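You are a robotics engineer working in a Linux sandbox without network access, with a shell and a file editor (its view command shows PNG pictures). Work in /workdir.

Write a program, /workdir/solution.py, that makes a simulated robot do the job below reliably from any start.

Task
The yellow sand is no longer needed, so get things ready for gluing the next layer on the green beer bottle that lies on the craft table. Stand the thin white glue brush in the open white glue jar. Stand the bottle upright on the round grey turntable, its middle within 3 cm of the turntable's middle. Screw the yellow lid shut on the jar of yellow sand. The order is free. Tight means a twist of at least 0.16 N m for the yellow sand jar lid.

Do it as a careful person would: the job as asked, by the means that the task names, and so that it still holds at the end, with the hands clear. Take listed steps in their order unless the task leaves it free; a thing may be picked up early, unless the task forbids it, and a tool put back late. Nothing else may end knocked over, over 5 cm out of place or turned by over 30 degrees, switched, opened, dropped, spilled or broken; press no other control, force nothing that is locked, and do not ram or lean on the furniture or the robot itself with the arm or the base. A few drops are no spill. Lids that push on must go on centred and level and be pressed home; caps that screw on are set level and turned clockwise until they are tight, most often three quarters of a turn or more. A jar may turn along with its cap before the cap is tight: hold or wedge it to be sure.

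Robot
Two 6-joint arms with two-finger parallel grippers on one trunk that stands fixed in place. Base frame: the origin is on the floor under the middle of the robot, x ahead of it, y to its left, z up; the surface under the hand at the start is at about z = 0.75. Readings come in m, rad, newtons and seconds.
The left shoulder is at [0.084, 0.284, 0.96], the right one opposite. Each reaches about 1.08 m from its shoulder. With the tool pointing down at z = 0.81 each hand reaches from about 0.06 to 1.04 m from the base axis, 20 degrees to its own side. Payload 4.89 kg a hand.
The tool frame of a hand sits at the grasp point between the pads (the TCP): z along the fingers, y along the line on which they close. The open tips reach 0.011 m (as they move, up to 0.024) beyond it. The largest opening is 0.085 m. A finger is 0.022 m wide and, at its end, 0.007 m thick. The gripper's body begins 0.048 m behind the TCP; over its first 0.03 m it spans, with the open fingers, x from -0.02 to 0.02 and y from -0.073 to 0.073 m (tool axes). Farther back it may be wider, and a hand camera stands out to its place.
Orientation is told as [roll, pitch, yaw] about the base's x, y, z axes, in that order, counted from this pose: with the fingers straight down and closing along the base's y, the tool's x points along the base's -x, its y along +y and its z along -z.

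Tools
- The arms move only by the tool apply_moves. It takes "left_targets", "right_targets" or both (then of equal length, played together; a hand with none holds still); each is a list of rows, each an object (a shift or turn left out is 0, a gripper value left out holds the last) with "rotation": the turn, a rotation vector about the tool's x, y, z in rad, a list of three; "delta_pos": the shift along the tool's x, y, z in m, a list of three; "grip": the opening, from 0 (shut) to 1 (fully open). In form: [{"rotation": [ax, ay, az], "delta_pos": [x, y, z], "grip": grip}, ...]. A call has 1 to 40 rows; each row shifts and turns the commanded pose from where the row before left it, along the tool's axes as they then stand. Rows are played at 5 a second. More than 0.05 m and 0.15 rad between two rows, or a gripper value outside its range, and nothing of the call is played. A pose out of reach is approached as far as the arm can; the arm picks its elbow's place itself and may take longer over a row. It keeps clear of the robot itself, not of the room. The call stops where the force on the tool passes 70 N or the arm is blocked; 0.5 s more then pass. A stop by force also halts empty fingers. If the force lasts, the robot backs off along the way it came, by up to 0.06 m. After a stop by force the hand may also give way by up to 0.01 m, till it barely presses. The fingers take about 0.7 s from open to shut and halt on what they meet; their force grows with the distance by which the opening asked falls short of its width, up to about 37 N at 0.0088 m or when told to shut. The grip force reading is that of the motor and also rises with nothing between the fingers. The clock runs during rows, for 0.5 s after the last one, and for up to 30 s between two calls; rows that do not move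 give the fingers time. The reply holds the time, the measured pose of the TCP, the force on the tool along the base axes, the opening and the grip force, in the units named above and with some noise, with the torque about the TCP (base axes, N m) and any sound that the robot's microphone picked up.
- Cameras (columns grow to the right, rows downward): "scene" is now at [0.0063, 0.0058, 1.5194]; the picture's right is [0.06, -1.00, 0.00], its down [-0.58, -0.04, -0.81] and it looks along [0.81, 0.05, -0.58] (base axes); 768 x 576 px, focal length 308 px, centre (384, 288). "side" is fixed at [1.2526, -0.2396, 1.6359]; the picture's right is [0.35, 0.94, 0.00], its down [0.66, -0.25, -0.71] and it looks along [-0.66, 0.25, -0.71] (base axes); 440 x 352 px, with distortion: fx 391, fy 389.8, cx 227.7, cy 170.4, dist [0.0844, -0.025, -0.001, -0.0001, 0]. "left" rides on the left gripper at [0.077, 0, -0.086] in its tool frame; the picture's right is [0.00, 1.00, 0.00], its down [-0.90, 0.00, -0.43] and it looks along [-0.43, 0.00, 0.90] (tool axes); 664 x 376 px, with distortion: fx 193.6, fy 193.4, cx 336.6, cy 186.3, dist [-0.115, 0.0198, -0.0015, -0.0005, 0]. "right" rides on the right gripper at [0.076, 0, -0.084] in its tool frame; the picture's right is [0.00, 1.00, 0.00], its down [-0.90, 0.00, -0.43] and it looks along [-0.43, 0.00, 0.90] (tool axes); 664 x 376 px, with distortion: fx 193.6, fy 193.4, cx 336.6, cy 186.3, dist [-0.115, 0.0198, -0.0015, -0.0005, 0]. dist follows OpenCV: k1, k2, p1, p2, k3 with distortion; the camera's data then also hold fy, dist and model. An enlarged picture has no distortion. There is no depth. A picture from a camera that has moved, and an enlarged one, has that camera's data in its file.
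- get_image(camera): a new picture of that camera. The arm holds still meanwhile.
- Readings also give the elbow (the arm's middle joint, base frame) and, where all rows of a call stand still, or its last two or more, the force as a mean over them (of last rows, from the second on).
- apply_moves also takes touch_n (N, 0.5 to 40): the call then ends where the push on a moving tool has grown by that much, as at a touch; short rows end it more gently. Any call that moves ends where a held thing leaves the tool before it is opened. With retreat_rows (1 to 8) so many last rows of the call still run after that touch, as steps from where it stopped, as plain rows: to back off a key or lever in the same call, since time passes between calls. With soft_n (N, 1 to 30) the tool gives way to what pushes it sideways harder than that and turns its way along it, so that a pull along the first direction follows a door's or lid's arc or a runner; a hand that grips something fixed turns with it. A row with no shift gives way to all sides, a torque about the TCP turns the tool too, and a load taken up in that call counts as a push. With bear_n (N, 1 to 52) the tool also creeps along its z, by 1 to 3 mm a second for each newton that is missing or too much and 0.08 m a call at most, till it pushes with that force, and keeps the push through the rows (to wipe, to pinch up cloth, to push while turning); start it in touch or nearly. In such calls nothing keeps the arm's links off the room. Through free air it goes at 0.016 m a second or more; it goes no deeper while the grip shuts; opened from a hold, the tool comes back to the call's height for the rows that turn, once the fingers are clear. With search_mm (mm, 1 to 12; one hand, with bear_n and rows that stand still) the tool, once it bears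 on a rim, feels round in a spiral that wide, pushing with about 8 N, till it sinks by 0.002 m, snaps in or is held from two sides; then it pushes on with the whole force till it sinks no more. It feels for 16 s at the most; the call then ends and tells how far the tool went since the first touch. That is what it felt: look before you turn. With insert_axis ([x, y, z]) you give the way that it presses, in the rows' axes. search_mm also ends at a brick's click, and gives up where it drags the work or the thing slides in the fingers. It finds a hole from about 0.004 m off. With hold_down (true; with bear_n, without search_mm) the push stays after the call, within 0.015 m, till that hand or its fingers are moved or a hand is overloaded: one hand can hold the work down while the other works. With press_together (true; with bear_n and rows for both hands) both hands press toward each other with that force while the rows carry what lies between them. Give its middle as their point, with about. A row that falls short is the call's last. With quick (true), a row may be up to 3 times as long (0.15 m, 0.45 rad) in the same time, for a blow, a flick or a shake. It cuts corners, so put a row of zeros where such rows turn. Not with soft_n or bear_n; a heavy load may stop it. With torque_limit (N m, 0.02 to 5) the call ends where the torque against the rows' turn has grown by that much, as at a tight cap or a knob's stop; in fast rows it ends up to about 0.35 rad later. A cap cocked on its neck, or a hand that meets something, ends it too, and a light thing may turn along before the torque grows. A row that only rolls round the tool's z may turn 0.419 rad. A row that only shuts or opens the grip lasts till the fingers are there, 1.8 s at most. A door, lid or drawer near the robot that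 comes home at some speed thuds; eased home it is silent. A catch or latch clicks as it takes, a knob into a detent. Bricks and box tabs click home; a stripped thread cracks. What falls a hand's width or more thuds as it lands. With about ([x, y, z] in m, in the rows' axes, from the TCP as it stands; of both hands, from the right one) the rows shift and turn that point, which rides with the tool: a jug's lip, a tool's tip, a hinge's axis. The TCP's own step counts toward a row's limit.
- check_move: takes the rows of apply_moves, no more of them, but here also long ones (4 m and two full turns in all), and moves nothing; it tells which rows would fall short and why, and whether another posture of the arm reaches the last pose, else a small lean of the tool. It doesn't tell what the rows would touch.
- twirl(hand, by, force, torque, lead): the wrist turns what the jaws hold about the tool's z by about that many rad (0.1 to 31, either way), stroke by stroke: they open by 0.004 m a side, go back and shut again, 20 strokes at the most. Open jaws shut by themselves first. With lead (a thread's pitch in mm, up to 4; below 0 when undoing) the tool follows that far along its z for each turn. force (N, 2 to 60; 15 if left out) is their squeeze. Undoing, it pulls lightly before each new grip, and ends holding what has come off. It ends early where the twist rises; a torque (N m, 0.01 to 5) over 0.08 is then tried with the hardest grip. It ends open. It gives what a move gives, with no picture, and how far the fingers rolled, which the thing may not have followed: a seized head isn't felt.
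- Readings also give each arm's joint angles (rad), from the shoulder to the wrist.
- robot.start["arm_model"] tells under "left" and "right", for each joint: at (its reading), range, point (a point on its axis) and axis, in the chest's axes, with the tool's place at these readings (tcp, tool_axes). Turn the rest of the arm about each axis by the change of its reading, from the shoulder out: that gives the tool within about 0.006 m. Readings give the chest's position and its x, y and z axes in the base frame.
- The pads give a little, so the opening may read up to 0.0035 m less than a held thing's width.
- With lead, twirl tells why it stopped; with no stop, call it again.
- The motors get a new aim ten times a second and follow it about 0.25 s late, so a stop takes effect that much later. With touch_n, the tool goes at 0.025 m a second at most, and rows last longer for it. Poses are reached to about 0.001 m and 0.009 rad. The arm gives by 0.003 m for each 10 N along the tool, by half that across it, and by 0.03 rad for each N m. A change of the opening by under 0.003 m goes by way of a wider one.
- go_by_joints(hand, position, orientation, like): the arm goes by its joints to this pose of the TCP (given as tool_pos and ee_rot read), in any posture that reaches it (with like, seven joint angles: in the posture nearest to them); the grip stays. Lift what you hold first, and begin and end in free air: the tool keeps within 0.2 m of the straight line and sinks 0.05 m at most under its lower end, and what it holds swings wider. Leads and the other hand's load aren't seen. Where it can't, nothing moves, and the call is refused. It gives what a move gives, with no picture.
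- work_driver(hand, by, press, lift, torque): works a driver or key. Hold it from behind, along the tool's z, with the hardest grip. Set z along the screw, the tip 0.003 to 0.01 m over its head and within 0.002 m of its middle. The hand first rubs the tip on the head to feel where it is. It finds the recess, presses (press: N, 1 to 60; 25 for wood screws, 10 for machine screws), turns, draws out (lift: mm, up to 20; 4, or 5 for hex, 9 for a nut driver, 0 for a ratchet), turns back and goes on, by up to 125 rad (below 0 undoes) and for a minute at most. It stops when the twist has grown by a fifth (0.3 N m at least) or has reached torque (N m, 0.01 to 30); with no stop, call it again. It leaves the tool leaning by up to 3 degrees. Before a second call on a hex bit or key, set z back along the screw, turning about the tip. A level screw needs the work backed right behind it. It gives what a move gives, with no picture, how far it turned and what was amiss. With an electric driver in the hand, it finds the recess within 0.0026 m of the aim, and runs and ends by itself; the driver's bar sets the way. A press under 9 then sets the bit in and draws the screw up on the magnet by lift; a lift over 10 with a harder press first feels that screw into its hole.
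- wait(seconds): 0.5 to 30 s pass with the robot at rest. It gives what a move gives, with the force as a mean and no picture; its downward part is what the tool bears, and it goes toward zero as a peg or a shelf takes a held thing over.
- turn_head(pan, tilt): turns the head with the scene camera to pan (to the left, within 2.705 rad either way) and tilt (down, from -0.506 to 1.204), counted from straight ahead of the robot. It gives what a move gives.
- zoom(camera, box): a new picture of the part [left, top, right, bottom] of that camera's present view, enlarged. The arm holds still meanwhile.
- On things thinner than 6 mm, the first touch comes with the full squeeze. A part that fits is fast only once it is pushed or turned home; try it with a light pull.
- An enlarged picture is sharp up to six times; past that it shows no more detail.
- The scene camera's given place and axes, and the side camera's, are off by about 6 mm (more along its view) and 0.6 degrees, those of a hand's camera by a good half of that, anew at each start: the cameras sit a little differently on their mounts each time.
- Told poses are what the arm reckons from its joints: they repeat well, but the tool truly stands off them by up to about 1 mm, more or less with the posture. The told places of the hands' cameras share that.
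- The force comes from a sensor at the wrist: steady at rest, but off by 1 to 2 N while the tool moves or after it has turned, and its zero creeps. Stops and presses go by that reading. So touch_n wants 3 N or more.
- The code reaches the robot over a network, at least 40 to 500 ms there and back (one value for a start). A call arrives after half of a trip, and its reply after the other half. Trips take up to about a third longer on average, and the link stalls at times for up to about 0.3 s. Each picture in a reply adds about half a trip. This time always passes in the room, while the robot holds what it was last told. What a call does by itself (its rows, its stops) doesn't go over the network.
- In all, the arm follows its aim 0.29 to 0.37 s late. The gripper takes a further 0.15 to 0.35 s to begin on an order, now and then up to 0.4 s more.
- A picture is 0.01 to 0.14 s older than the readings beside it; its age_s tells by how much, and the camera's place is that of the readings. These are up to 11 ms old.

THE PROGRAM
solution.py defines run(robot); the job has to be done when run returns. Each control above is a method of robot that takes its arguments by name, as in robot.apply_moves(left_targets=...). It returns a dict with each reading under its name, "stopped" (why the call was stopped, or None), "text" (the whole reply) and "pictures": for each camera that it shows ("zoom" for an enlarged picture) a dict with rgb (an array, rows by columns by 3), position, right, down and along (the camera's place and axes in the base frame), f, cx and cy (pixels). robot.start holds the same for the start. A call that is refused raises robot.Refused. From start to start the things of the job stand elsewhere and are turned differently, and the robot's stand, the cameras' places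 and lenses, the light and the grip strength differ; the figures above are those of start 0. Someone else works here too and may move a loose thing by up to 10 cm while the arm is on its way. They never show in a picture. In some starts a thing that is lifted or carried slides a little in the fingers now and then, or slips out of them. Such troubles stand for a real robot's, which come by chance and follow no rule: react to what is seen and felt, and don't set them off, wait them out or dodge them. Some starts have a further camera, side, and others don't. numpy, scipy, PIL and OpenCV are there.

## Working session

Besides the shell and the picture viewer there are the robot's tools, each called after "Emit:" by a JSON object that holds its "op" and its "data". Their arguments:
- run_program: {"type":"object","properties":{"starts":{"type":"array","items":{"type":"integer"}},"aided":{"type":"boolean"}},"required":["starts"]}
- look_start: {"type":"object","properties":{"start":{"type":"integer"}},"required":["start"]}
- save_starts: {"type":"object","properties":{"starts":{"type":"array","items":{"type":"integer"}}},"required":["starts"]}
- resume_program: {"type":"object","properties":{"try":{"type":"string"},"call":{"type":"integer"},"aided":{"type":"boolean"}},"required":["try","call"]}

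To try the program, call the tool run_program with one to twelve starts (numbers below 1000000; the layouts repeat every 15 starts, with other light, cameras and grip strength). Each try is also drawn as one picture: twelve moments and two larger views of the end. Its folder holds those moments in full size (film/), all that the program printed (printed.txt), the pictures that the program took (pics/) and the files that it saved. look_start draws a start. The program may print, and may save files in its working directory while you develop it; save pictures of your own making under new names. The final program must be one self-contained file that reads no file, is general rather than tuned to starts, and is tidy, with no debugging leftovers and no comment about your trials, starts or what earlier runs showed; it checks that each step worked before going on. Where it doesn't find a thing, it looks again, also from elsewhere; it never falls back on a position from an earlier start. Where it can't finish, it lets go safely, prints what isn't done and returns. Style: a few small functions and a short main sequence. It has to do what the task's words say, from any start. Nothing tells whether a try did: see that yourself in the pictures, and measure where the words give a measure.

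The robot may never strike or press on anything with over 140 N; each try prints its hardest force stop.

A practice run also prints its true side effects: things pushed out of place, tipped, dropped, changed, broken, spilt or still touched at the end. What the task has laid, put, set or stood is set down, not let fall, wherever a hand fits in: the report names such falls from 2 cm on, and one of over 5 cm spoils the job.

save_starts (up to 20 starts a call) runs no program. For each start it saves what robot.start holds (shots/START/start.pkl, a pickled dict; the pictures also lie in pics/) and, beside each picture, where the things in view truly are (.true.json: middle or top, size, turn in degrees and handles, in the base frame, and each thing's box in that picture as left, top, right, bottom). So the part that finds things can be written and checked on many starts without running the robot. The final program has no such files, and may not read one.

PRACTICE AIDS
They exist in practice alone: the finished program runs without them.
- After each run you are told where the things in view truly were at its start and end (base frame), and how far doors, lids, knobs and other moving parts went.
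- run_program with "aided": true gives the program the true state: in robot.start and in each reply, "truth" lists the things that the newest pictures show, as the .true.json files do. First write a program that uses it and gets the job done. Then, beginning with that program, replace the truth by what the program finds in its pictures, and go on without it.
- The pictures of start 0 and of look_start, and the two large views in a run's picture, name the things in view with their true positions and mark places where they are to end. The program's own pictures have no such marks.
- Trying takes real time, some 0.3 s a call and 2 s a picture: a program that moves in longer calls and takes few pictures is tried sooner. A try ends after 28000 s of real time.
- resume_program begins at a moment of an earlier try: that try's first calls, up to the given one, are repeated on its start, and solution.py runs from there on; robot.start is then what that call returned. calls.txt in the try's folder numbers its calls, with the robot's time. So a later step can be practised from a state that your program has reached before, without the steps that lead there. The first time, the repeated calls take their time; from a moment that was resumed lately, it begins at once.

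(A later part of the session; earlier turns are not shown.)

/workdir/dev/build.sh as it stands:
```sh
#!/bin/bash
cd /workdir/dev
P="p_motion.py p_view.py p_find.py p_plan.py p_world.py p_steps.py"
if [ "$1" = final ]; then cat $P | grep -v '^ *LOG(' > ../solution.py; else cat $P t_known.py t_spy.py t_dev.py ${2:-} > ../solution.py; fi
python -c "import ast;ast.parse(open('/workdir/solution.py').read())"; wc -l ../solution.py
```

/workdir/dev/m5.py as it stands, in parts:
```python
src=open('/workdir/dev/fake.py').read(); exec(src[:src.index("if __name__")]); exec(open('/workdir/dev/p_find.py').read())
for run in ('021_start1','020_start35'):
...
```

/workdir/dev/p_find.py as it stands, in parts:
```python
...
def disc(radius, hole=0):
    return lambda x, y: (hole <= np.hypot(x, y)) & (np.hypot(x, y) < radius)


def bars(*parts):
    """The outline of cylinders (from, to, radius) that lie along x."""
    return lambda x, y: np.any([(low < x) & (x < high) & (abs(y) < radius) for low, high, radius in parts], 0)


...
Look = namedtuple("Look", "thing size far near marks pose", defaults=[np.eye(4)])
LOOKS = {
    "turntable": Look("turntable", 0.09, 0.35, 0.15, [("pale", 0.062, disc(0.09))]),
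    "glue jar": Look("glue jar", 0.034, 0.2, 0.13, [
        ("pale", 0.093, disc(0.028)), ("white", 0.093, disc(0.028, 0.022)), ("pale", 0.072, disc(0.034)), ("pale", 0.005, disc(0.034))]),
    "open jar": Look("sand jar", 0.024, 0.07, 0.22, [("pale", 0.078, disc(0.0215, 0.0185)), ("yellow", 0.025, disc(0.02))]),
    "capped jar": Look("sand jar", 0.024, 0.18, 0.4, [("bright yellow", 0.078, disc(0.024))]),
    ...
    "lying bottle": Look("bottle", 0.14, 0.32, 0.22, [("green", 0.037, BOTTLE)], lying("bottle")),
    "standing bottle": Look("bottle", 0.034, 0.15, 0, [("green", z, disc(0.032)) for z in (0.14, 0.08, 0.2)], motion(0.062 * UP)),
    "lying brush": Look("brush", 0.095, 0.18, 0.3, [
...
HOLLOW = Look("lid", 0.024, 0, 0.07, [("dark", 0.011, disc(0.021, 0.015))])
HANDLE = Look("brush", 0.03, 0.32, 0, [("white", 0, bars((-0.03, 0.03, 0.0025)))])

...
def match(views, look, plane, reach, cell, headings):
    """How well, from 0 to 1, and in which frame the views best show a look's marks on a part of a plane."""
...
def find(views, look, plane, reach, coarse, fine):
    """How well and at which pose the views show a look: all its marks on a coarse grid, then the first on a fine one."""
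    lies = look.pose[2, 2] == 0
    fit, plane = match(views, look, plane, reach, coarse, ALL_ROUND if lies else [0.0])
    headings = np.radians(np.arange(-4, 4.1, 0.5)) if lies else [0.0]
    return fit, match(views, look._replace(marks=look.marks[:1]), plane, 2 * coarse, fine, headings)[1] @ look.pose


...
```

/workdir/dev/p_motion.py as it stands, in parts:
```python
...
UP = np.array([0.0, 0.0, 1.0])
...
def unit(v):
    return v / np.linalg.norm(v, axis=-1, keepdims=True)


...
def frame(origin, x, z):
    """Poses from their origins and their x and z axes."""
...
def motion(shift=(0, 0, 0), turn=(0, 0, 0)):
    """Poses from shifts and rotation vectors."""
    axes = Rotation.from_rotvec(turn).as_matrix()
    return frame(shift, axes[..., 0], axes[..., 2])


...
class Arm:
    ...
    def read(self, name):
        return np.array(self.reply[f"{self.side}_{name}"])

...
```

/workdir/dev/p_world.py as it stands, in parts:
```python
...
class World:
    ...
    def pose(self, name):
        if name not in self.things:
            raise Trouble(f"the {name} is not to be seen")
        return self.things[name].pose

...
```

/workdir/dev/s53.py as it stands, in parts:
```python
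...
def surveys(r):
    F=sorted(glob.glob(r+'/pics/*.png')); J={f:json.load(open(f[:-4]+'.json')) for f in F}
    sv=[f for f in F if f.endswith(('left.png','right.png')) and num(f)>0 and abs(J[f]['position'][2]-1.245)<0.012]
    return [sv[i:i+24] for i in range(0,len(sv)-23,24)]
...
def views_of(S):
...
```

```bash
cd /workdir && cat > dev/s54.py <<'EOF'
exec(open('/workdir/dev/s53.py').read().split("if __name__")[0])
T={120:(0.639,-0.308),121:(0.581,-0.355),122:(0.641,-0.35),123:(0.636,-0.306),124:(0.595,-0.352),125:(0.631,-0.305),126:(0.636,-0.351),127:(0.588,-0.353),128:(0.644,-0.352),129:(0.638,-0.403),130:(0.58,-0.355),131:(0.689,-0.354),132:(0.586,-0.4),133:(0.634,-0.353),134:(0.635,-0.306),135:(0.633,-0.307),136:(0.594,-0.349),137:(0.637,-0.35),116:(0.703,-0.345)}
run=lambda s: [r for r in glob.glob(f'/workdir/runs/0*_start{s}') if r.split('/')[-1][:3] in('043','047','052','053')][0]
jobs=[(s,-1) for s in T]+[(136,i) for i in (5,7,8)]
B=LOOKS['standing bottle']
def var(r,zs,size=None): return B._replace(size=size or r+0.002,marks=[("green",z,disc(r)) for z in zs])
VARS={'old':B,'r36':var(0.036,(0.14,0.08,0.2)),'z08':var(0.032,(0.08,0.14,0.2)),'z11r34':var(0.034,(0.11,0.08,0.2)),'z20':var(0.032,(0.2,0.14,0.08)),'z17r38':var(0.038,(0.17,0.08,0.2))}
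def hs2(V,jar,z,reach,ang,n=5,half=0.03):
    look=HANDLE._replace(size=half,marks=[("white",0,bars((-half,half,0.0025)))]); fits=[]
    for v in V:
        mid=jar[:3,3]+z*UP; plane=frame(mid,UP,unit((v.pose[:3,3]-mid)*[1,1,0]))
        fits.append(match([v],look,plane,np.array((0.004,reach)),0.0015,np.radians(np.arange(-ang,ang+1,3)))[0])
    f=np.sort(fits)[::-1]
    return f'{f[:3].mean()*100:.0f}/{f[:5].mean()*100:.0f}/{f[:8].mean()*100:.0f}'
HV=[(0.14,0.036,24),(0.14,0.046,30),(0.13,0.04,30)]
for s,i in jobs[int(sys.argv[1])::2]:
    S=surveys(run(s)); V,Ms=views_of(S[i]); t=np.array(T[s]); out=[]
    for k,l in VARS.items():
        fit,p=find(V,l,motion([*np.round(t/0.004)*0.004,0.75]),0.05,0.004,0.0015); out.append(f'{k} {fit*100:.0f}:{np.linalg.norm(p[:2,3]-t)*1000:4.1f}')
    jar=find(V,LOOKS['glue jar'],motion([0.58,0.35,0.75]),0.1,0.004,0.0015)[1]
    N=views_of(S[1])[0]
    print(s,i,f'mz{Ms[0][2]:+.0f}{Ms[1][2]:+.0f}',' '.join(out),'| +',' '.join(hs2(V,jar,*h) for h in HV),'| -',' '.join(hs2(N,jar,*h) for h in HV),flush=True)
EOF
(timeout 400 python dev/s54.py 0 > out/a.txt 2>&1 & timeout 400 python dev/s54.py 1 > out/b.txt 2>&1; wait); sort out/a.txt out/b.txt
```

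```text
116 -1 mz+3+8 old 28: 1.4 r36 23: 4.3 z08 28: 1.1 z11r34 25: 5.9 z20 28: 1.1 z17r38 20: 8.9 | + 52/51/44 52/51/44 47/45/41 | - 30/28/26 30/28/26 28/27/26
120 -1 mz+6+1 old 25: 5.8 r36 20: 9.9 z08 25: 2.5 z11r34 22: 8.5 z20 25: 1.8 z17r38 18:10.6 | + 61/52/43 61/52/44 54/47/40 | - 32/28/25 38/33/28 31/28/24
121 -1 mz+4+8 old 21: 9.9 r36 18: 8.6 z08 21: 3.0 z11r34 20: 9.2 z20 21: 1.8 z17r38 18:11.4 | + 47/42/36 47/42/36 42/39/35 | - 28/24/20 28/25/21 28/26/23
122 -1 mz+12-5 old 25: 7.1 r36 20: 9.2 z08 25: 1.1 z11r34 24: 6.6 z20 25: 1.1 z17r38 19:12.4 | + 52/48/44 52/48/44 46/42/38 | - 25/22/19 28/25/22 26/25/23
123 -1 mz+5+1 old 26: 5.3 r36 22:11.2 z08 26: 2.7 z11r34 25: 9.6 z20 26: 2.7 z17r38 20: 6.0 | + 47/43/36 47/43/36 46/43/38 | - 27/25/22 27/25/22 29/27/25
124 -1 mz-1+3 old 24: 8.3 r36 20:10.6 z08 24: 5.2 z11r34 23: 9.0 z20 24: 2.0 z17r38 18:13.7 | + 49/44/38 49/44/39 45/42/38 | - 25/24/20 30/27/22 30/27/24
125 -1 mz+1-3 old 22: 8.6 r36 18: 9.9 z08 22: 2.0 z11r34 19:10.8 z20 22: 0.5 z17r38 17: 9.2 | + 47/43/38 47/43/38 43/41/38 | - 25/23/20 25/23/20 28/26/24
126 -1 mz+6+4 old 26:10.8 r36 22: 7.2 z08 26: 1.8 z11r34 23: 9.0 z20 26: 2.9 z17r38 21: 4.7 | + 63/58/50 63/58/50 55/51/45 | - 24/22/19 29/25/22 27/25/23
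127 -1 mz-5-2 old 27: 2.5 r36 25: 7.2 z08 27: 4.1 z11r34 28: 5.0 z20 27: 1.1 z17r38 23:10.1 | + 46/41/36 46/42/37 42/38/34 | - 26/23/20 30/25/21 27/25/22
128 -1 mz+6+9 old 30: 1.8 r36 26: 3.4 z08 30: 1.0 z11r34 29: 7.6 z20 30: 2.9 z17r38 23:10.1 | + 49/46/40 49/46/40 48/46/39 | - 25/23/19 25/23/20 26/24/22
129 -1 mz+5-0 old 24: 1.1 r36 19:10.8 z08 24: 2.1 z11r34 21: 1.6 z20 24: 0.7 z17r38 18:13.2 | + 52/46/41 52/46/41 45/41/37 | - 25/24/22 39/33/29 27/26/24
130 -1 mz+7-2 old 25: 6.5 r36 20: 8.6 z08 25: 0.5 z11r34 22: 7.6 z20 25: 1.0 z17r38 17:15.5 | + 41/38/35 41/39/36 40/37/35 | - 30/26/21 30/26/21 31/27/23
131 -1 mz-4-4 old 30: 1.1 r36 25: 6.1 z08 30: 2.7 z11r34 28:10.3 z20 30: 2.2 z17r38 22: 7.1 | + 46/44/40 46/44/40 41/39/36 | - 28/26/23 28/26/24 28/27/25
132 -1 mz+2+7 old 32: 5.7 r36 28: 7.1 z08 32: 3.6 z11r34 31: 3.0 z20 32: 3.5 z17r38 25: 5.3 | + 58/55/48 58/55/48 50/47/44 | - 30/25/22 32/27/23 32/28/25
133 -1 mz-3+5 old 25:10.7 r36 20: 9.4 z08 25: 1.1 z11r34 22: 6.6 z20 25: 2.1 z17r38 19:10.4 | + 45/44/38 45/44/38 41/40/37 | - 25/22/19 25/22/20 25/24/23
134 -1 mz-4-1 old 28: 7.2 r36 25: 6.7 z08 28: 3.0 z11r34 28:10.5 z20 28: 4.9 z17r38 22: 6.6 | + 49/45/40 49/45/40 45/43/39 | - 29/26/22 29/26/23 32/29/26
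135 -1 mz-6-0 old 23: 5.1 r36 19: 7.9 z08 23: 3.2 z11r34 20: 8.5 z20 23: 2.5 z17r38 17: 8.5 | + 43/39/35 43/39/35 38/35/34 | - 29/26/22 29/26/22 31/28/25
136 -1 mz-5+12 old 25:10.5 r36 20:11.2 z08 25: 0.5 z11r34 24: 7.5 z20 25: 1.8 z17r38 18:12.4 | + 39/36/29 39/36/29 42/38/34 | - 28/26/21 28/26/22 31/30/28
136 5 mz-5+12 old 24: 5.1 r36 19: 8.5 z08 24: 0.5 z11r34 22: 7.9 z20 24: 1.6 z17r38 17: 9.3 | + 34/31/26 34/31/26 34/32/29 | - 28/26/21 28/26/22 31/30/28
136 7 mz-5+12 old 24: 9.8 r36 19:14.2 z08 24: 0.7 z11r34 24: 7.8 z20 24: 1.1 z17r38 18:10.0 | + 35/31/26 35/31/26 37/34/31 | - 28/26/21 28/26/22 31/30/28
136 8 mz-5+12 old 24:11.1 r36 19: 9.2 z08 24: 0.5 z11r34 22: 7.9 z20 24: 1.8 z17r38 17: 9.0 | + 32/30/26 32/30/26 34/33/30 | - 29/26/21 29/26/22 31/30/27
137 -1 mz+4+0 old 22:11.0 r36 18:10.5 z08 22: 2.1 z11r34 19: 5.6 z20 22: 1.1 z17r38 18:11.4 | + 51/48/43 51/48/43 48/45/42 | - 25/22/19 25/22/20 27/26/24
```

```bash
cd /workdir && python - <<'EOF'
p='dev/p_find.py'; s=open(p).read()
for old,new in (('for z in (0.14, 0.08, 0.2)]','for z in (0.2, 0.14, 0.08)]'),('HANDLE = Look("brush", 0.03, 0.32, 0,','HANDLE = Look("brush", 0.03, 0.29, 0,')):
    assert s.count(old)==1; s=s.replace(old,new)
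open(p,'w').write(s)
EOF
dev/build.sh final && diff out/final_v5.py solution.py; cp solution.py out/final_v6.py
```

```text
1059 ../solution.py
454c454
<     "standing bottle": Look("bottle", 0.034, 0.15, 0, [("green", z, disc(0.032)) for z in (0.14, 0.08, 0.2)], motion(0.062 * UP)),
---
>     "standing bottle": Look("bottle", 0.034, 0.15, 0, [("green", z, disc(0.032)) for z in (0.2, 0.14, 0.08)], motion(0.062 * UP)),
460c460
< HANDLE = Look("brush", 0.03, 0.32, 0, [("white", 0, bars((-0.03, 0.03, 0.0025)))])
---
> HANDLE = Look("brush", 0.03, 0.29, 0, [("white", 0, bars((-0.03, 0.03, 0.0025)))])
```

Emit:
{"op": "run_program", "data": {"starts": [138,139,140,141,142]}}

```text
start 138: the program ran to its end; ended at 988 s after 470 calls; force stops 0; side effects: glue jar/cap was pushed out of place; picture: runs/056_start138/film.png
truly, at the start (base frame, m): glue brush middle [0.693, 0.431, 0.754], turned -110.0 degrees; glue jar middle [0.578, 0.403, 0.797], turned 90.0 degrees; beer bottle middle [0.614, 0.24, 0.787], turned -148.0 degrees; banding wheel top [0.635, -0.305, 0.812], turned 90.0 degrees; yellow sand jar middle [0.652, 0.041, 0.789], turned -127.0 degrees; small spray bottle trigger middle [0.59, -0.18, 0.93], turned to -0.0 degrees (shut 0.0, open 20.0); pink paint tube cap middle [0.565, 0.472, 0.845], turned 37.0 degrees; paint bottle cap middle [0.55, 0.487, 0.85], turned 60.0 degrees; paint bottle cap middle [0.539, 0.506, 0.862], turned 110.0 degrees; purple paint tube cap middle [0.515, 0.486, 0.845], turned -67.0 degrees; white paint tube cap middle [0.575, 0.508, 0.846], turned 108.0 degrees; pink paint tube middle [0.562, 0.476, 0.8], turned 37.0 degrees; purple paint tube middle [0.521, 0.489, 0.801], turned -67.0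 degrees; paint bottle middle [0.55, 0.487, 0.804], turned 60.0 degrees; white paint tube middle [0.57, 0.507, 0.801], turned 108.0 degrees; paint bottle middle [0.539, 0.506, 0.81], turned 110.0 degrees
truly, at the end (base frame, m): glue brush middle [0.577, 0.4, 0.846], turned -114.0 degrees; glue jar middle [0.58, 0.407, 0.797], turned 89.0 degrees; beer bottle middle [0.638, -0.302, 0.951], turned -33.0 degrees; banding wheel top [0.635, -0.305, 0.812], turned 90.0 degrees; yellow sand jar middle [0.652, 0.034, 0.789], turned -126.0 degrees; spares drawer middle [0.591, -0.529, 0.867], slid to 0.0 (shut 0.0, open 0.095); paint bottle cap middle [0.539, 0.506, 0.862], turned 110.0 degrees; mini drawer chest middle [0.585, -0.58, 0.835], turned 90.0 degrees; white paint tube cap middle [0.575, 0.508, 0.846], turned 108.0 degrees; paint bottle cap middle [0.55, 0.487, 0.85], turned 60.0 degrees; purple paint tube cap middle [0.515, 0.486, 0.845], turned -67.0 degrees; pink paint tube cap middle [0.565, 0.472, 0.845], turned 37.0 degrees; corks drawer middle [0.591, -0.631, 0.785], slid to 0.0 (shut 0.0, open 0.095); paint bottle middle [0.539, 0.506, 0.81], turned 110.0 degrees; white paint tube middle [0.57, 0.507, 0.801], turned 108.0 degrees; purple paint tube middle [0.521, 0.489, 0.801], turned -67.0 degrees
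truly, parts that move: small spray bottle trigger turns from 0 (shut) to 20 (open) degrees: -0 at the start, -0 to -0 on the way, -0 at the end; spares drawer slides from 0 (shut) to 95 (open) mm: 0 at the start, 0 to 0 on the way, 0 at the end; corks drawer slides from 0 (shut) to 95 (open) mm: 0 at the start, 0 to 0 on the way, 0 at the end; sticks drawer slides from 0 (shut) to 95 (open) mm: 0 at the start, 0 to 0 on the way, 0 at the end; tubes drawer slides from 0 (shut) to 95 (open) mm: 0 at the start, 0 to 0 on the way, 0 at the end; dial turns from 0 (shut) to 355 (open) degrees: 0 at the start, 0 to 0 on the way, 0 at the end; banding wheel plate turns from 0 (shut) to 360 (open) degrees: -0 at the start, -0 to 0.5 on the way, 0.5 at the end
Trouble: the sand jar is no longer where it was
Trouble: the right hand was stopped (stopped in row 13 (right hand): the held thing left the tool; the commanded pose is now the measured one)
The job is done.

start 139: the program ran to its end; ended at 544 s after 304 calls; force stops 0; side effects: none; picture: runs/056_start139/film.png
truly, at the start (base frame, m): glue brush middle [0.643, 0.381, 0.754], turned -110.0 degrees; glue jar middle [0.528, 0.353, 0.797], turned 90.0 degrees; beer bottle middle [0.564, 0.19, 0.787], turned -148.0 degrees; banding wheel top [0.585, -0.355, 0.812], turned 90.0 degrees; yellow sand jar middle [0.774, 0.086, 0.789], turned 179.0 degrees; small spray bottle trigger middle [0.54, -0.23, 0.93], turned to -0.0 degrees (shut 0.0, open 20.0); paint bottle cap middle [0.489, 0.456, 0.862], turned 110.0 degrees; white paint tube cap middle [0.525, 0.458, 0.846], turned 108.0 degrees; paint bottle cap middle [0.5, 0.437, 0.85], turned 60.0 degrees; pink paint tube cap middle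 [0.515, 0.422, 0.845], turned 37.0 degrees; purple paint tube cap middle [0.465, 0.436, 0.845], turned -67.0 degrees; small spray bottle middle [0.51, -0.235, 0.862], turned -170.0 degrees; red sand jar lid middle [0.508, -0.14, 0.826], turned 87.0 degrees; white paint tube middle [0.52, 0.457, 0.801], turned 108.0 degrees; paint bottle middle [0.5, 0.437, 0.804], turned 60.0 degrees; paint bottle middle [0.489, 0.456, 0.81], turned 110.0 degrees
truly, at the end (base frame, m): glue brush middle [0.526, 0.351, 0.846], turned -89.0 degrees; glue jar middle [0.528, 0.353, 0.797], turned 90.0 degrees; beer bottle middle [0.59, -0.354, 0.951], turned 125.0 degrees; banding wheel top [0.585, -0.355, 0.812], turned 90.0 degrees; yellow sand jar middle [0.774, 0.086, 0.789], turned 180.0 degrees; spares drawer middle [0.541, -0.579, 0.867], slid to 0.0 (shut 0.0, open 0.095); mini drawer chest middle [0.535, -0.63, 0.835], turned 90.0 degrees; paint bottle cap middle [0.489, 0.456, 0.862], turned 110.0 degrees; white paint tube cap middle [0.525, 0.458, 0.846], turned 108.0 degrees; paint bottle cap middle [0.5, 0.437, 0.85], turned 60.0 degrees; purple paint tube cap middle [0.465, 0.436, 0.845], turned -67.0 degrees; sticks drawer middle [0.541, -0.579, 0.785], slid to 0.0 (shut 0.0, open 0.095); pink paint tube cap middle [0.515, 0.422, 0.845], turned 37.0 degrees; glue stick middle [0.495, -0.485, 0.798], turned 90.0 degrees; white paint tube middle [0.52, 0.457, 0.801], turned 108.0 degrees; paint bottle middle [0.489, 0.456, 0.81], turned 110.0 degrees
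truly, parts that move: small spray bottle trigger turns from 0 (shut) to 20 (open) degrees: -0 at the start, -0 to -0 on the way, -0 at the end; banding wheel plate turns from 0 (shut) to 360 (open) degrees: -0 at the start, -0.1 to -0 on the way, -0.1 at the end; spares drawer slides from 0 (shut) to 95 (open) mm: 0 at the start, 0 to 0 on the way, 0 at the end; sticks drawer slides from 0 (shut) to 95 (open) mm: 0 at the start, 0 to 0 on the way, 0 at the end; tubes drawer slides from 0 (shut) to 95 (open) mm: 0 at the start, 0 to 0 on the way, 0 at the end; corks drawer slides from 0 (shut) to 95 (open) mm: 0 at the start, 0 to 0 on the way, 0 at the end; dial turns from 0 (shut) to 355 (open) degrees: 0 at the start, 0 to 0 on the way, 0 at the end
The job is done.

start 140: the program ran to its end; ended at 573 s after 304 calls; force stops 0; side effects: none; picture: runs/056_start140/film.png
truly, at the start (base frame, m): glue brush middle [0.693, 0.431, 0.754], turned -110.0 degrees; glue jar middle [0.578, 0.403, 0.797], turned 90.0 degrees; beer bottle middle [0.614, 0.24, 0.787], turned -148.0 degrees; banding wheel top [0.635, -0.305, 0.812], turned 90.0 degrees; yellow sand jar middle [0.809, 0.132, 0.789], turned -162.0 degrees; small spray bottle trigger middle [0.59, -0.18, 0.93], turned to -0.0 degrees (shut 0.0, open 20.0); small spray bottle middle [0.56, -0.185, 0.862], turned -170.0 degrees; red sand jar lid middle [0.558, -0.09, 0.826], turned 87.0 degrees; pink paint tube cap middle [0.565, 0.472, 0.845], turned 37.0 degrees; paint bottle cap middle [0.55, 0.487, 0.85], turned 60.0 degrees; paint bottle cap middle [0.539, 0.506, 0.862], turned 110.0 degrees; banding wheel plate middle [0.635, -0.305, 0.805], turned to -0.0 degrees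 (shut 0.0, open 360.0); red sand jar middle [0.558, -0.09, 0.789], turned 87.0 degrees; blue sand jar lid middle [0.55, 0.005, 0.826], turned 78.0 degrees; purple paint tube cap middle [0.515, 0.486, 0.845], turned -67.0 degrees; white paint tube cap middle [0.575, 0.508, 0.846], turned 108.0 degrees
truly, at the end (base frame, m): glue brush middle [0.567, 0.413, 0.837], turned -54.0 degrees; glue jar middle [0.578, 0.403, 0.797], turned 90.0 degrees; beer bottle middle [0.634, -0.306, 0.951], turned 142.0 degrees; banding wheel top [0.635, -0.305, 0.812], turned 90.0 degrees; yellow sand jar middle [0.808, 0.133, 0.789], turned -163.0 degrees; spares drawer middle [0.591, -0.529, 0.867], slid to 0.0 (shut 0.0, open 0.095); paint bottle cap middle [0.539, 0.506, 0.862], turned 110.0 degrees; mini drawer chest middle [0.585, -0.58, 0.835], turned 90.0 degrees; white paint tube cap middle [0.575, 0.508, 0.846], turned 108.0 degrees; paint bottle cap middle [0.55, 0.487, 0.85], turned 60.0 degrees; purple paint tube cap middle [0.515, 0.486, 0.845], turned -67.0 degrees; pink paint tube cap middle [0.565, 0.472, 0.845], turned 37.0 degrees; paint bottle middle [0.539, 0.506, 0.81], turned 110.0 degrees; white paint tube middle [0.57, 0.507, 0.801], turned 108.0 degrees; purple paint tube middle [0.521, 0.489, 0.801], turned -67.0 degrees; pink paint tube middle [0.562, 0.476, 0.8], turned 37.0 degrees
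truly, parts that move: small spray bottle trigger turns from 0 (shut) to 20 (open) degrees: -0 at the start, -0 to -0 on the way, -0 at the end; banding wheel plate turns from 0 (shut) to 360 (open) degrees: -0 at the start, -0 to -0 on the way, 0 at the end; spares drawer slides from 0 (shut) to 95 (open) mm: 0 at the start, 0 to 0 on the way, 0 at the end; sticks drawer slides from 0 (shut) to 95 (open) mm: 0 at the start, 0 to 0 on the way, 0 at the end; tubes drawer slides from 0 (shut) to 95 (open) mm: 0 at the start, 0 to 0 on the way, 0 at the end; corks drawer slides from 0 (shut) to 95 (open) mm: 0 at the start, 0 to 0 on the way, 0 at the end; dial turns from 0 (shut) to 355 (open) degrees: 0 at the start, 0 to 0 on the way, 0 at the end
The job is done.

start 141: the program ran to its end; ended at 649 s after 414 calls; force stops 0; side effects: none; picture: runs/056_start141/film.png
truly, at the start (base frame, m): glue brush middle [0.693, 0.381, 0.754], turned -110.0 degrees; glue jar middle [0.578, 0.353, 0.797], turned 90.0 degrees; beer bottle middle [0.614, 0.19, 0.787], turned -148.0 degrees; banding wheel top [0.635, -0.355, 0.812], turned 90.0 degrees; yellow sand jar middle [0.774, 0.048, 0.789], turned -100.0 degrees; small spray bottle trigger middle [0.59, -0.23, 0.93], turned to -0.0 degrees (shut 0.0, open 20.0); pink paint tube cap middle [0.565, 0.422, 0.845], turned 37.0 degrees; paint bottle cap middle [0.55, 0.437, 0.85], turned 60.0 degrees; paint bottle cap middle [0.539, 0.456, 0.862], turned 110.0 degrees; white paint tube cap middle [0.575, 0.458, 0.846], turned 108.0 degrees; purple paint tube cap middle [0.515, 0.436, 0.845], turned -67.0 degrees; red sand jar lid middle [0.558, -0.14, 0.826], turned 87.0 degrees; pink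 paint tube middle [0.562, 0.426, 0.8], turned 37.0 degrees; blue sand jar lid middle [0.55, -0.045, 0.826], turned 78.0 degrees; white paint tube middle [0.57, 0.457, 0.801], turned 108.0 degrees; small spray bottle middle [0.56, -0.235, 0.862], turned -170.0 degrees
truly, at the end (base frame, m): glue brush middle [0.575, 0.35, 0.845], turned 150.0 degrees; glue jar middle [0.578, 0.353, 0.797], turned 90.0 degrees; beer bottle middle [0.637, -0.355, 0.951], turned 142.0 degrees; banding wheel top [0.635, -0.355, 0.812], turned 90.0 degrees; yellow sand jar middle [0.774, 0.047, 0.789], turned -101.0 degrees; spares drawer middle [0.591, -0.579, 0.867], slid to 0.0 (shut 0.0, open 0.095); mini drawer chest middle [0.585, -0.63, 0.835], turned 90.0 degrees; paint bottle cap middle [0.539, 0.456, 0.862], turned 110.0 degrees; white paint tube cap middle [0.575, 0.458, 0.846], turned 108.0 degrees; paint bottle cap middle [0.55, 0.437, 0.85], turned 60.0 degrees; purple paint tube cap middle [0.515, 0.436, 0.845], turned -67.0 degrees; sticks drawer middle [0.591, -0.579, 0.785], slid to 0.0 (shut 0.0, open 0.095); pink paint tube cap middle [0.565, 0.422, 0.845], turned 37.0 degrees; glue stick middle [0.545, -0.485, 0.798], turned 90.0 degrees; paint bottle middle [0.539, 0.456, 0.81], turned 110.0 degrees; white paint tube middle [0.57, 0.457, 0.801], turned 108.0 degrees
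truly, parts that move: small spray bottle trigger turns from 0 (shut) to 20 (open) degrees: -0 at the start, -0 to -0 on the way, -0 at the end; banding wheel plate turns from 0 (shut) to 360 (open) degrees: -0 at the start, -0 to 0.1 on the way, 0.1 at the end; spares drawer slides from 0 (shut) to 95 (open) mm: 0 at the start, 0 to 0 on the way, 0 at the end; sticks drawer slides from 0 (shut) to 95 (open) mm: 0 at the start, 0 to 0 on the way, 0 at the end; tubes drawer slides from 0 (shut) to 95 (open) mm: 0 at the start, 0 to 0 on the way, 0 at the end; corks drawer slides from 0 (shut) to 95 (open) mm: 0 at the start, 0 to 0 on the way, 0 at the end; dial turns from 0 (shut) to 355 (open) degrees: 0 at the start, 0 to 0 on the way, 0 at the end
Trouble: the lid is not to be seen
Trouble: the sand jar is not to be seen
The job is done.

start 142: the program ran to its end; ended at 611 s after 307 calls; force stops 0; side effects: none; picture: runs/056_start142/film.png
truly, at the start (base frame, m): glue brush middle [0.643, 0.381, 0.754], turned -110.0 degrees; glue jar middle [0.528, 0.353, 0.797], turned 90.0 degrees; beer bottle middle [0.564, 0.19, 0.787], turned -148.0 degrees; banding wheel top [0.585, -0.355, 0.812], turned 90.0 degrees; yellow sand jar middle [0.954, -0.055, 0.789], turned 169.0 degrees; small spray bottle trigger middle [0.54, -0.23, 0.93], turned to -0.0 degrees (shut 0.0, open 20.0); paint bottle cap middle [0.489, 0.456, 0.862], turned 110.0 degrees; paint bottle cap middle [0.5, 0.437, 0.85], turned 60.0 degrees; pink paint tube cap middle [0.515, 0.422, 0.845], turned 37.0 degrees; red sand jar lid middle [0.508, -0.14, 0.826], turned 87.0 degrees; purple paint tube cap middle [0.465, 0.436, 0.845], turned -67.0 degrees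; blue sand jar lid middle [0.5, -0.045, 0.826], turned 78.0 degrees; small spray bottle middle [0.51, -0.235, 0.862], turned -170.0 degrees; white paint tube cap middle [0.525, 0.458, 0.846], turned 108.0 degrees; pink paint tube middle [0.512, 0.426, 0.8], turned 37.0 degrees; purple paint tube middle [0.471, 0.439, 0.801], turned -67.0 degrees
truly, at the end (base frame, m): glue brush middle [0.525, 0.35, 0.846], turned -79.0 degrees; glue jar middle [0.528, 0.353, 0.797], turned 90.0 degrees; beer bottle middle [0.59, -0.349, 0.951], turned 148.0 degrees; banding wheel top [0.585, -0.355, 0.812], turned 90.0 degrees; yellow sand jar middle [0.956, -0.055, 0.789], turned 170.0 degrees; tubes drawer middle [0.541, -0.681, 0.867], slid to 0.0 (shut 0.0, open 0.095); spares drawer middle [0.541, -0.579, 0.867], slid to 0.0 (shut 0.0, open 0.095); mini drawer chest middle [0.535, -0.63, 0.835], turned 90.0 degrees; paint bottle cap middle [0.489, 0.456, 0.862], turned 110.0 degrees; white paint tube cap middle [0.525, 0.458, 0.846], turned 108.0 degrees; paint bottle cap middle [0.5, 0.437, 0.85], turned 60.0 degrees; corks drawer middle [0.541, -0.681, 0.785], slid to 0.0 (shut 0.0, open 0.095); purple paint tube cap middle [0.465, 0.436, 0.845], turned -67.0 degrees; sticks drawer middle [0.541, -0.579, 0.785], slid to 0.0 (shut 0.0, open 0.095); pink paint tube cap middle [0.515, 0.422, 0.845], turned 37.0 degrees; glue stick middle [0.495, -0.485, 0.798], turned 90.0 degrees
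truly, parts that move: small spray bottle trigger turns from 0 (shut) to 20 (open) degrees: -0 at the start, -0 to -0 on the way, -0 at the end; banding wheel plate turns from 0 (shut) to 360 (open) degrees: -0 at the start, -0.1 to -0 on the way, -0.1 at the end; tubes drawer slides from 0 (shut) to 95 (open) mm: 0 at the start, 0 to 0 on the way, 0 at the end; spares drawer slides from 0 (shut) to 95 (open) mm: 0 at the start, 0 to 0 on the way, 0 at the end; corks drawer slides from 0 (shut) to 95 (open) mm: 0 at the start, 0 to 0 on the way, 0 at the end; sticks drawer slides from 0 (shut) to 95 (open) mm: 0 at the start, 0 to 0 on the way, 0 at the end; dial turns from 0 (shut) to 355 (open) degrees: 0 at the start, 0 to 0 on the way, 0 at the end
The job is done.
```

Emit:
{"op": "run_program", "data": {"starts": [143,144,145,146,147]}}

```text
start 143: the program ran to its end; ended at 556 s after 307 calls; force stops 0; side effects: none; picture: runs/057_start143/film.png
truly, at the start (base frame, m): glue brush middle [0.693, 0.382, 0.754], turned -110.0 degrees; glue jar middle [0.578, 0.354, 0.797], turned 90.0 degrees; beer bottle middle [0.614, 0.19, 0.787], turned -148.0 degrees; banding wheel top [0.635, -0.355, 0.812], turned 90.0 degrees; yellow sand jar middle [0.937, -0.073, 0.789], turned -139.0 degrees; small spray bottle trigger middle [0.59, -0.229, 0.93], turned to -0.0 degrees (shut 0.0, open 20.0); pink paint tube cap middle [0.565, 0.423, 0.845], turned 37.0 degrees; white paint tube cap middle [0.575, 0.459, 0.846], turned 108.0 degrees; paint bottle cap middle [0.55, 0.437, 0.85], turned 60.0 degrees; paint bottle cap middle [0.539, 0.457, 0.862], turned 110.0 degrees; purple paint tube cap middle [0.515, 0.436, 0.845], turned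 -67.0 degrees; pink paint tube middle [0.562, 0.426, 0.8], turned 37.0 degrees; white paint tube middle [0.57, 0.457, 0.801], turned 108.0 degrees; small spray bottle middle [0.56, -0.235, 0.862], turned -170.0 degrees; paint bottle middle [0.55, 0.437, 0.804], turned 60.0 degrees; paint bottle middle [0.539, 0.457, 0.81], turned 110.0 degrees
truly, at the end (base frame, m): glue brush middle [0.575, 0.349, 0.846], turned -33.0 degrees; glue jar middle [0.578, 0.354, 0.797], turned 90.0 degrees; beer bottle middle [0.63, -0.354, 0.951], turned 143.0 degrees; banding wheel top [0.635, -0.355, 0.812], turned 90.0 degrees; yellow sand jar middle [0.939, -0.073, 0.789], turned -137.0 degrees; spares drawer middle [0.591, -0.579, 0.867], slid to 0.0 (shut 0.0, open 0.095); mini drawer chest middle [0.585, -0.63, 0.835], turned 90.0 degrees; paint bottle cap middle [0.539, 0.457, 0.862], turned 110.0 degrees; white paint tube cap middle [0.575, 0.459, 0.846], turned 108.0 degrees; paint bottle cap middle [0.55, 0.437, 0.85], turned 60.0 degrees; purple paint tube cap middle [0.515, 0.436, 0.845], turned -67.0 degrees; sticks drawer middle [0.591, -0.579, 0.785], slid to 0.0 (shut 0.0, open 0.095); pink paint tube cap middle [0.565, 0.423, 0.845], turned 37.0 degrees; glue stick middle [0.545, -0.485, 0.798], turned 90.0 degrees; paint bottle middle [0.539, 0.457, 0.81], turned 110.0 degrees; white paint tube middle [0.57, 0.457, 0.801], turned 108.0 degrees
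truly, parts that move: small spray bottle trigger turns from 0 (shut) to 20 (open) degrees: -0 at the start, -0 to -0 on the way, -0 at the end; banding wheel plate turns from 0 (shut) to 360 (open) degrees: -0 at the start, -0.1 to -0 on the way, -0.1 at the end; spares drawer slides from 0 (shut) to 95 (open) mm: 0 at the start, 0 to 0 on the way, 0 at the end; sticks drawer slides from 0 (shut) to 95 (open) mm: 0 at the start, 0 to 0 on the way, 0 at the end; tubes drawer slides from 0 (shut) to 95 (open) mm: 0 at the start, 0 to 0 on the way, 0 at the end; corks drawer slides from 0 (shut) to 95 (open) mm: 0 at the start, 0 to 0 on the way, 0 at the end; dial turns from 0 (shut) to 355 (open) degrees: 0 at the start, 0 to 0 on the way, 0 at the end
The job is done.

start 144: the program ran to its end; ended at 566 s after 304 calls; force stops 0; side effects: none; picture: runs/057_start144/film.png
truly, at the start (base frame, m): glue brush middle [0.729, 0.412, 0.754], turned 167.0 degrees; glue jar middle [0.578, 0.303, 0.797], turned 90.0 degrees; beer bottle middle [0.614, 0.14, 0.787], turned -148.0 degrees; banding wheel top [0.635, -0.405, 0.812], turned 90.0 degrees; yellow sand jar middle [0.677, -0.06, 0.789], turned -87.0 degrees; small spray bottle trigger middle [0.59, -0.28, 0.93], turned to -0.0 degrees (shut 0.0, open 20.0); pink paint tube cap middle [0.565, 0.372, 0.845], turned 37.0 degrees; paint bottle cap middle [0.55, 0.387, 0.85], turned 60.0 degrees; paint bottle cap middle [0.539, 0.406, 0.862], turned 110.0 degrees; white paint tube cap middle [0.575, 0.408, 0.846], turned 108.0 degrees; purple paint tube cap middle [0.515, 0.386, 0.845], turned -67.0 degrees; pink paint tube middle [0.562, 0.376, 0.8], turned 37.0 degrees; white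 paint tube middle [0.57, 0.407, 0.801], turned 108.0 degrees; paint bottle middle [0.55, 0.387, 0.804], turned 60.0 degrees; red sand jar lid middle [0.558, -0.19, 0.826], turned 87.0 degrees; paint bottle middle [0.539, 0.406, 0.81], turned 110.0 degrees
truly, at the end (base frame, m): glue brush middle [0.575, 0.301, 0.845], turned -135.0 degrees; glue jar middle [0.578, 0.303, 0.797], turned 90.0 degrees; beer bottle middle [0.638, -0.404, 0.951], turned 143.0 degrees; banding wheel top [0.635, -0.405, 0.812], turned 90.0 degrees; yellow sand jar middle [0.678, -0.059, 0.789], turned -88.0 degrees; spares drawer middle [0.591, -0.629, 0.867], slid to 0.0 (shut 0.0, open 0.095); mini drawer chest middle [0.585, -0.68, 0.835], turned 90.0 degrees; paint bottle cap middle [0.539, 0.406, 0.862], turned 110.0 degrees; glue stick middle [0.545, -0.535, 0.798], turned 90.0 degrees; sticks drawer middle [0.591, -0.629, 0.785], slid to 0.0 (shut 0.0, open 0.095); white paint tube cap middle [0.575, 0.408, 0.846], turned 108.0 degrees; paint bottle cap middle [0.55, 0.387, 0.85], turned 60.0 degrees; purple paint tube cap middle [0.515, 0.386, 0.845], turned -67.0 degrees
truly, parts that move: small spray bottle trigger turns from 0 (shut) to 20 (open) degrees: -0 at the start, -0 to -0 on the way, -0 at the end; banding wheel plate turns from 0 (shut) to 360 (open) degrees: -0 at the start, -0.1 to -0 on the way, 0 at the end; spares drawer slides from 0 (shut) to 95 (open) mm: 0 at the start, 0 to 0 on the way, 0 at the end; sticks drawer slides from 0 (shut) to 95 (open) mm: 0 at the start, 0 to 0 on the way, 0 at the end; corks drawer slides from 0 (shut) to 95 (open) mm: 0 at the start, 0 to 0 on the way, 0 at the end; dial turns from 0 (shut) to 355 (open) degrees: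 0 at the start, 0 to 0 on the way, 0 at the end; tubes drawer slides from 0 (shut) to 95 (open) mm: 0 at the start, 0 to 0 on the way, 0 at the end
The job is done.

start 145: the program ran to its end; ended at 633 s after 303 calls; force stops 0; side effects: none; picture: runs/057_start145/film.png
truly, at the start (base frame, m): glue brush middle [0.643, 0.381, 0.754], turned -110.0 degrees; glue jar middle [0.528, 0.353, 0.797], turned 90.0 degrees; beer bottle middle [0.564, 0.19, 0.787], turned -148.0 degrees; banding wheel top [0.585, -0.355, 0.812], turned 90.0 degrees; yellow sand jar middle [0.815, 0.1, 0.789], turned -138.0 degrees; small spray bottle trigger middle [0.54, -0.23, 0.93], turned to -0.0 degrees (shut 0.0, open 20.0); pink paint tube cap middle [0.515, 0.422, 0.845], turned 37.0 degrees; paint bottle cap middle [0.489, 0.456, 0.862], turned 110.0 degrees; paint bottle cap middle [0.5, 0.437, 0.85], turned 60.0 degrees; blue sand jar lid middle [0.5, -0.045, 0.826], turned 78.0 degrees; white paint tube cap middle [0.525, 0.458, 0.846], turned 108.0 degrees; red sand jar lid middle [0.508, -0.14, 0.826], turned 87.0 degrees; purple paint tube cap middle [0.465, 0.436, 0.845], turned -67.0 degrees; small spray bottle middle [0.51, -0.235, 0.862], turned -170.0 degrees; pink paint tube middle [0.512, 0.426, 0.8], turned 37.0 degrees; white paint tube middle [0.52, 0.457, 0.801], turned 108.0 degrees
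truly, at the end (base frame, m): glue brush middle [0.525, 0.351, 0.846], turned -55.0 degrees; glue jar middle [0.528, 0.353, 0.797], turned 90.0 degrees; beer bottle middle [0.594, -0.349, 0.951], turned 148.0 degrees; banding wheel top [0.585, -0.355, 0.812], turned 90.0 degrees; yellow sand jar middle [0.815, 0.098, 0.789], turned -134.0 degrees; tubes drawer middle [0.541, -0.681, 0.867], slid to 0.0 (shut 0.0, open 0.095); spares drawer middle [0.541, -0.579, 0.867], slid to 0.0 (shut 0.0, open 0.095); mini drawer chest middle [0.535, -0.63, 0.835], turned 90.0 degrees; paint bottle cap middle [0.489, 0.456, 0.862], turned 110.0 degrees; white paint tube cap middle [0.525, 0.458, 0.846], turned 108.0 degrees; paint bottle cap middle [0.5, 0.437, 0.85], turned 60.0 degrees; corks drawer middle [0.541, -0.681, 0.785], slid to 0.0 (shut 0.0, open 0.095); sticks drawer middle [0.541, -0.579, 0.785], slid to 0.0 (shut 0.0, open 0.095); purple paint tube cap middle [0.465, 0.436, 0.845], turned -67.0 degrees; pink paint tube cap middle [0.515, 0.422, 0.845], turned 37.0 degrees; glue stick middle [0.495, -0.485, 0.798], turned 90.0 degrees
truly, parts that move: small spray bottle trigger turns from 0 (shut) to 20 (open) degrees: -0 at the start, -0 to -0 on the way, -0 at the end; tubes drawer slides from 0 (shut) to 95 (open) mm: 0 at the start, 0 to 0 on the way, 0 at the end; spares drawer slides from 0 (shut) to 95 (open) mm: 0 at the start, 0 to 0 on the way, 0 at the end; corks drawer slides from 0 (shut) to 95 (open) mm: 0 at the start, 0 to 0 on the way, 0 at the end; sticks drawer slides from 0 (shut) to 95 (open) mm: 0 at the start, 0 to 0 on the way, 0 at the end; dial turns from 0 (shut) to 355 (open) degrees: 0 at the start, 0 to 0 on the way, 0 at the end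; banding wheel plate turns from 0 (shut) to 360 (open) degrees: -0 at the start, -0.3 to -0 on the way, -0.1 at the end
The job is done.

start 146: the program ran to its end; ended at 533 s after 306 calls; force stops 0; side effects: none; picture: runs/057_start146/film.png
truly, at the start (base frame, m): glue brush middle [0.743, 0.382, 0.754], turned -110.0 degrees; glue jar middle [0.628, 0.354, 0.797], turned 90.0 degrees; beer bottle middle [0.664, 0.19, 0.787], turned -148.0 degrees; banding wheel top [0.685, -0.355, 0.812], turned 90.0 degrees; yellow sand jar middle [0.878, 0.088, 0.789], turned 167.0 degrees; small spray bottle trigger middle [0.64, -0.229, 0.93], turned to -0.0 degrees (shut 0.0, open 20.0); paint bottle cap middle [0.589, 0.457, 0.862], turned 110.0 degrees; paint bottle cap middle [0.6, 0.437, 0.85], turned 60.0 degrees; white paint tube cap middle [0.625, 0.459, 0.846], turned 108.0 degrees; pink paint tube cap middle [0.615, 0.423, 0.845], turned 37.0 degrees; purple paint tube cap middle [0.565, 0.436, 0.845], turned -67.0 degrees; red sand jar lid middle [0.608, -0.14, 0.826], turned 87.0 degrees; blue sand jar lid middle [0.6, -0.045, 0.826], turned 78.0 degrees; small spray bottle middle [0.61, -0.235, 0.862], turned -170.0 degrees; white paint tube middle [0.62, 0.457, 0.801], turned 108.0 degrees; pink paint tube middle [0.612, 0.426, 0.8], turned 37.0 degrees
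truly, at the end (base frame, m): glue brush middle [0.638, 0.364, 0.837], turned -127.0 degrees; glue jar middle [0.628, 0.354, 0.797], turned 90.0 degrees; beer bottle middle [0.685, -0.354, 0.951], turned 142.0 degrees; banding wheel top [0.685, -0.355, 0.812], turned 90.0 degrees; yellow sand jar middle [0.88, 0.087, 0.789], turned 162.0 degrees; spares drawer middle [0.641, -0.579, 0.867], slid to 0.0 (shut 0.0, open 0.095); mini drawer chest middle [0.635, -0.63, 0.835], turned 90.0 degrees; paint bottle cap middle [0.589, 0.457, 0.862], turned 110.0 degrees; white paint tube cap middle [0.625, 0.459, 0.846], turned 108.0 degrees; paint bottle cap middle [0.6, 0.437, 0.85], turned 60.0 degrees; purple paint tube cap middle [0.565, 0.436, 0.845], turned -67.0 degrees; corks drawer middle [0.641, -0.681, 0.785], slid to 0.0 (shut 0.0, open 0.095); pink paint tube cap middle [0.615, 0.423, 0.845], turned 37.0 degrees; sticks drawer middle [0.641, -0.579, 0.785], slid to 0.0 (shut 0.0, open 0.095); glue stick middle [0.595, -0.485, 0.798], turned 90.0 degrees
truly, parts that move: small spray bottle trigger turns from 0 (shut) to 20 (open) degrees: -0 at the start, -0 to -0 on the way, -0 at the end; banding wheel plate turns from 0 (shut) to 360 (open) degrees: -0 at the start, -0 to -0 on the way, 0 at the end; spares drawer slides from 0 (shut) to 95 (open) mm: 0 at the start, 0 to 0 on the way, 0 at the end; corks drawer slides from 0 (shut) to 95 (open) mm: 0 at the start, 0 to 0 on the way, 0 at the end; sticks drawer slides from 0 (shut) to 95 (open) mm: 0 at the start, 0 to 0 on the way, 0 at the end; tubes drawer slides from 0 (shut) to 95 (open) mm: 0 at the start, 0 to 0 on the way, 0 at the end; dial turns from 0 (shut) to 355 (open) degrees: 0 at the start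, 0 to 0 on the way, 0 at the end
The job is done.

start 147: the program ran to its end; ended at 549 s after 312 calls; force stops 0; side effects: none; picture: runs/057_start147/film.png
truly, at the start (base frame, m): glue brush middle [0.674, 0.378, 0.754], turned 180.0 degrees; glue jar middle [0.528, 0.303, 0.797], turned 90.0 degrees; beer bottle middle [0.564, 0.14, 0.787], turned -148.0 degrees; banding wheel top [0.585, -0.405, 0.812], turned 90.0 degrees; yellow sand jar middle [0.735, -0.018, 0.789], turned 70.0 degrees; small spray bottle trigger middle [0.54, -0.28, 0.93], turned to -0.0 degrees (shut 0.0, open 20.0); red sand jar lid middle [0.508, -0.19, 0.826], turned 87.0 degrees; small spray bottle middle [0.51, -0.285, 0.862], turned -170.0 degrees; blue sand jar lid middle [0.5, -0.095, 0.826], turned 78.0 degrees; paint bottle cap middle [0.489, 0.406, 0.862], turned 110.0 degrees; paint bottle cap middle [0.5, 0.387, 0.85], turned 60.0 degrees; pink paint tube cap middle [0.515, 0.372, 0.845], turned 37.0 degrees; red sand jar middle [0.508, -0.19, 0.789], turned 87.0 degrees; white paint tube cap middle [0.525, 0.408, 0.846], turned 108.0 degrees; purple paint tube cap middle [0.465, 0.386, 0.845], turned -67.0 degrees; blue sand jar middle [0.5, -0.095, 0.789], turned 78.0 degrees
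truly, at the end (base frame, m): glue brush middle [0.538, 0.314, 0.837], turned -129.0 degrees; glue jar middle [0.528, 0.303, 0.797], turned 90.0 degrees; beer bottle middle [0.586, -0.402, 0.951], turned 118.0 degrees; banding wheel top [0.585, -0.405, 0.812], turned 90.0 degrees; yellow sand jar middle [0.734, -0.018, 0.789], turned 74.0 degrees; spares drawer middle [0.541, -0.629, 0.867], slid to 0.0 (shut 0.0, open 0.095); tubes drawer middle [0.541, -0.731, 0.867], slid to 0.0 (shut 0.0, open 0.095); mini drawer chest middle [0.535, -0.68, 0.835], turned 90.0 degrees; sticks drawer middle [0.541, -0.629, 0.785], slid to 0.0 (shut 0.0, open 0.095); paint bottle cap middle [0.489, 0.406, 0.862], turned 110.0 degrees; glue stick middle [0.495, -0.535, 0.798], turned 90.0 degrees; white paint tube cap middle [0.525, 0.408, 0.846], turned 108.0 degrees; paint bottle cap middle [0.5, 0.387, 0.85], turned 60.0 degrees
truly, parts that move: small spray bottle trigger turns from 0 (shut) to 20 (open) degrees: -0 at the start, -0 to -0 on the way, -0 at the end; banding wheel plate turns from 0 (shut) to 360 (open) degrees: -0 at the start, -0.1 to -0 on the way, -0.1 at the end; spares drawer slides from 0 (shut) to 95 (open) mm: 0 at the start, 0 to 0 on the way, 0 at the end; tubes drawer slides from 0 (shut) to 95 (open) mm: 0 at the start, 0 to 0 on the way, 0 at the end; sticks drawer slides from 0 (shut) to 95 (open) mm: 0 at the start, 0 to 0 on the way, 0 at the end; corks drawer slides from 0 (shut) to 95 (open) mm: 0 at the start, 0 to 0 on the way, 0 at the end; dial turns from 0 (shut) to 355 (open) degrees: 0 at the start, 0 to 0 on the way, 0 at the end; kitchen scale tare button slides from 0 (shut) to 2 (open) mm: -0 at the start, -0 to -0 on the way,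 -0 at the end
The job is done.
```

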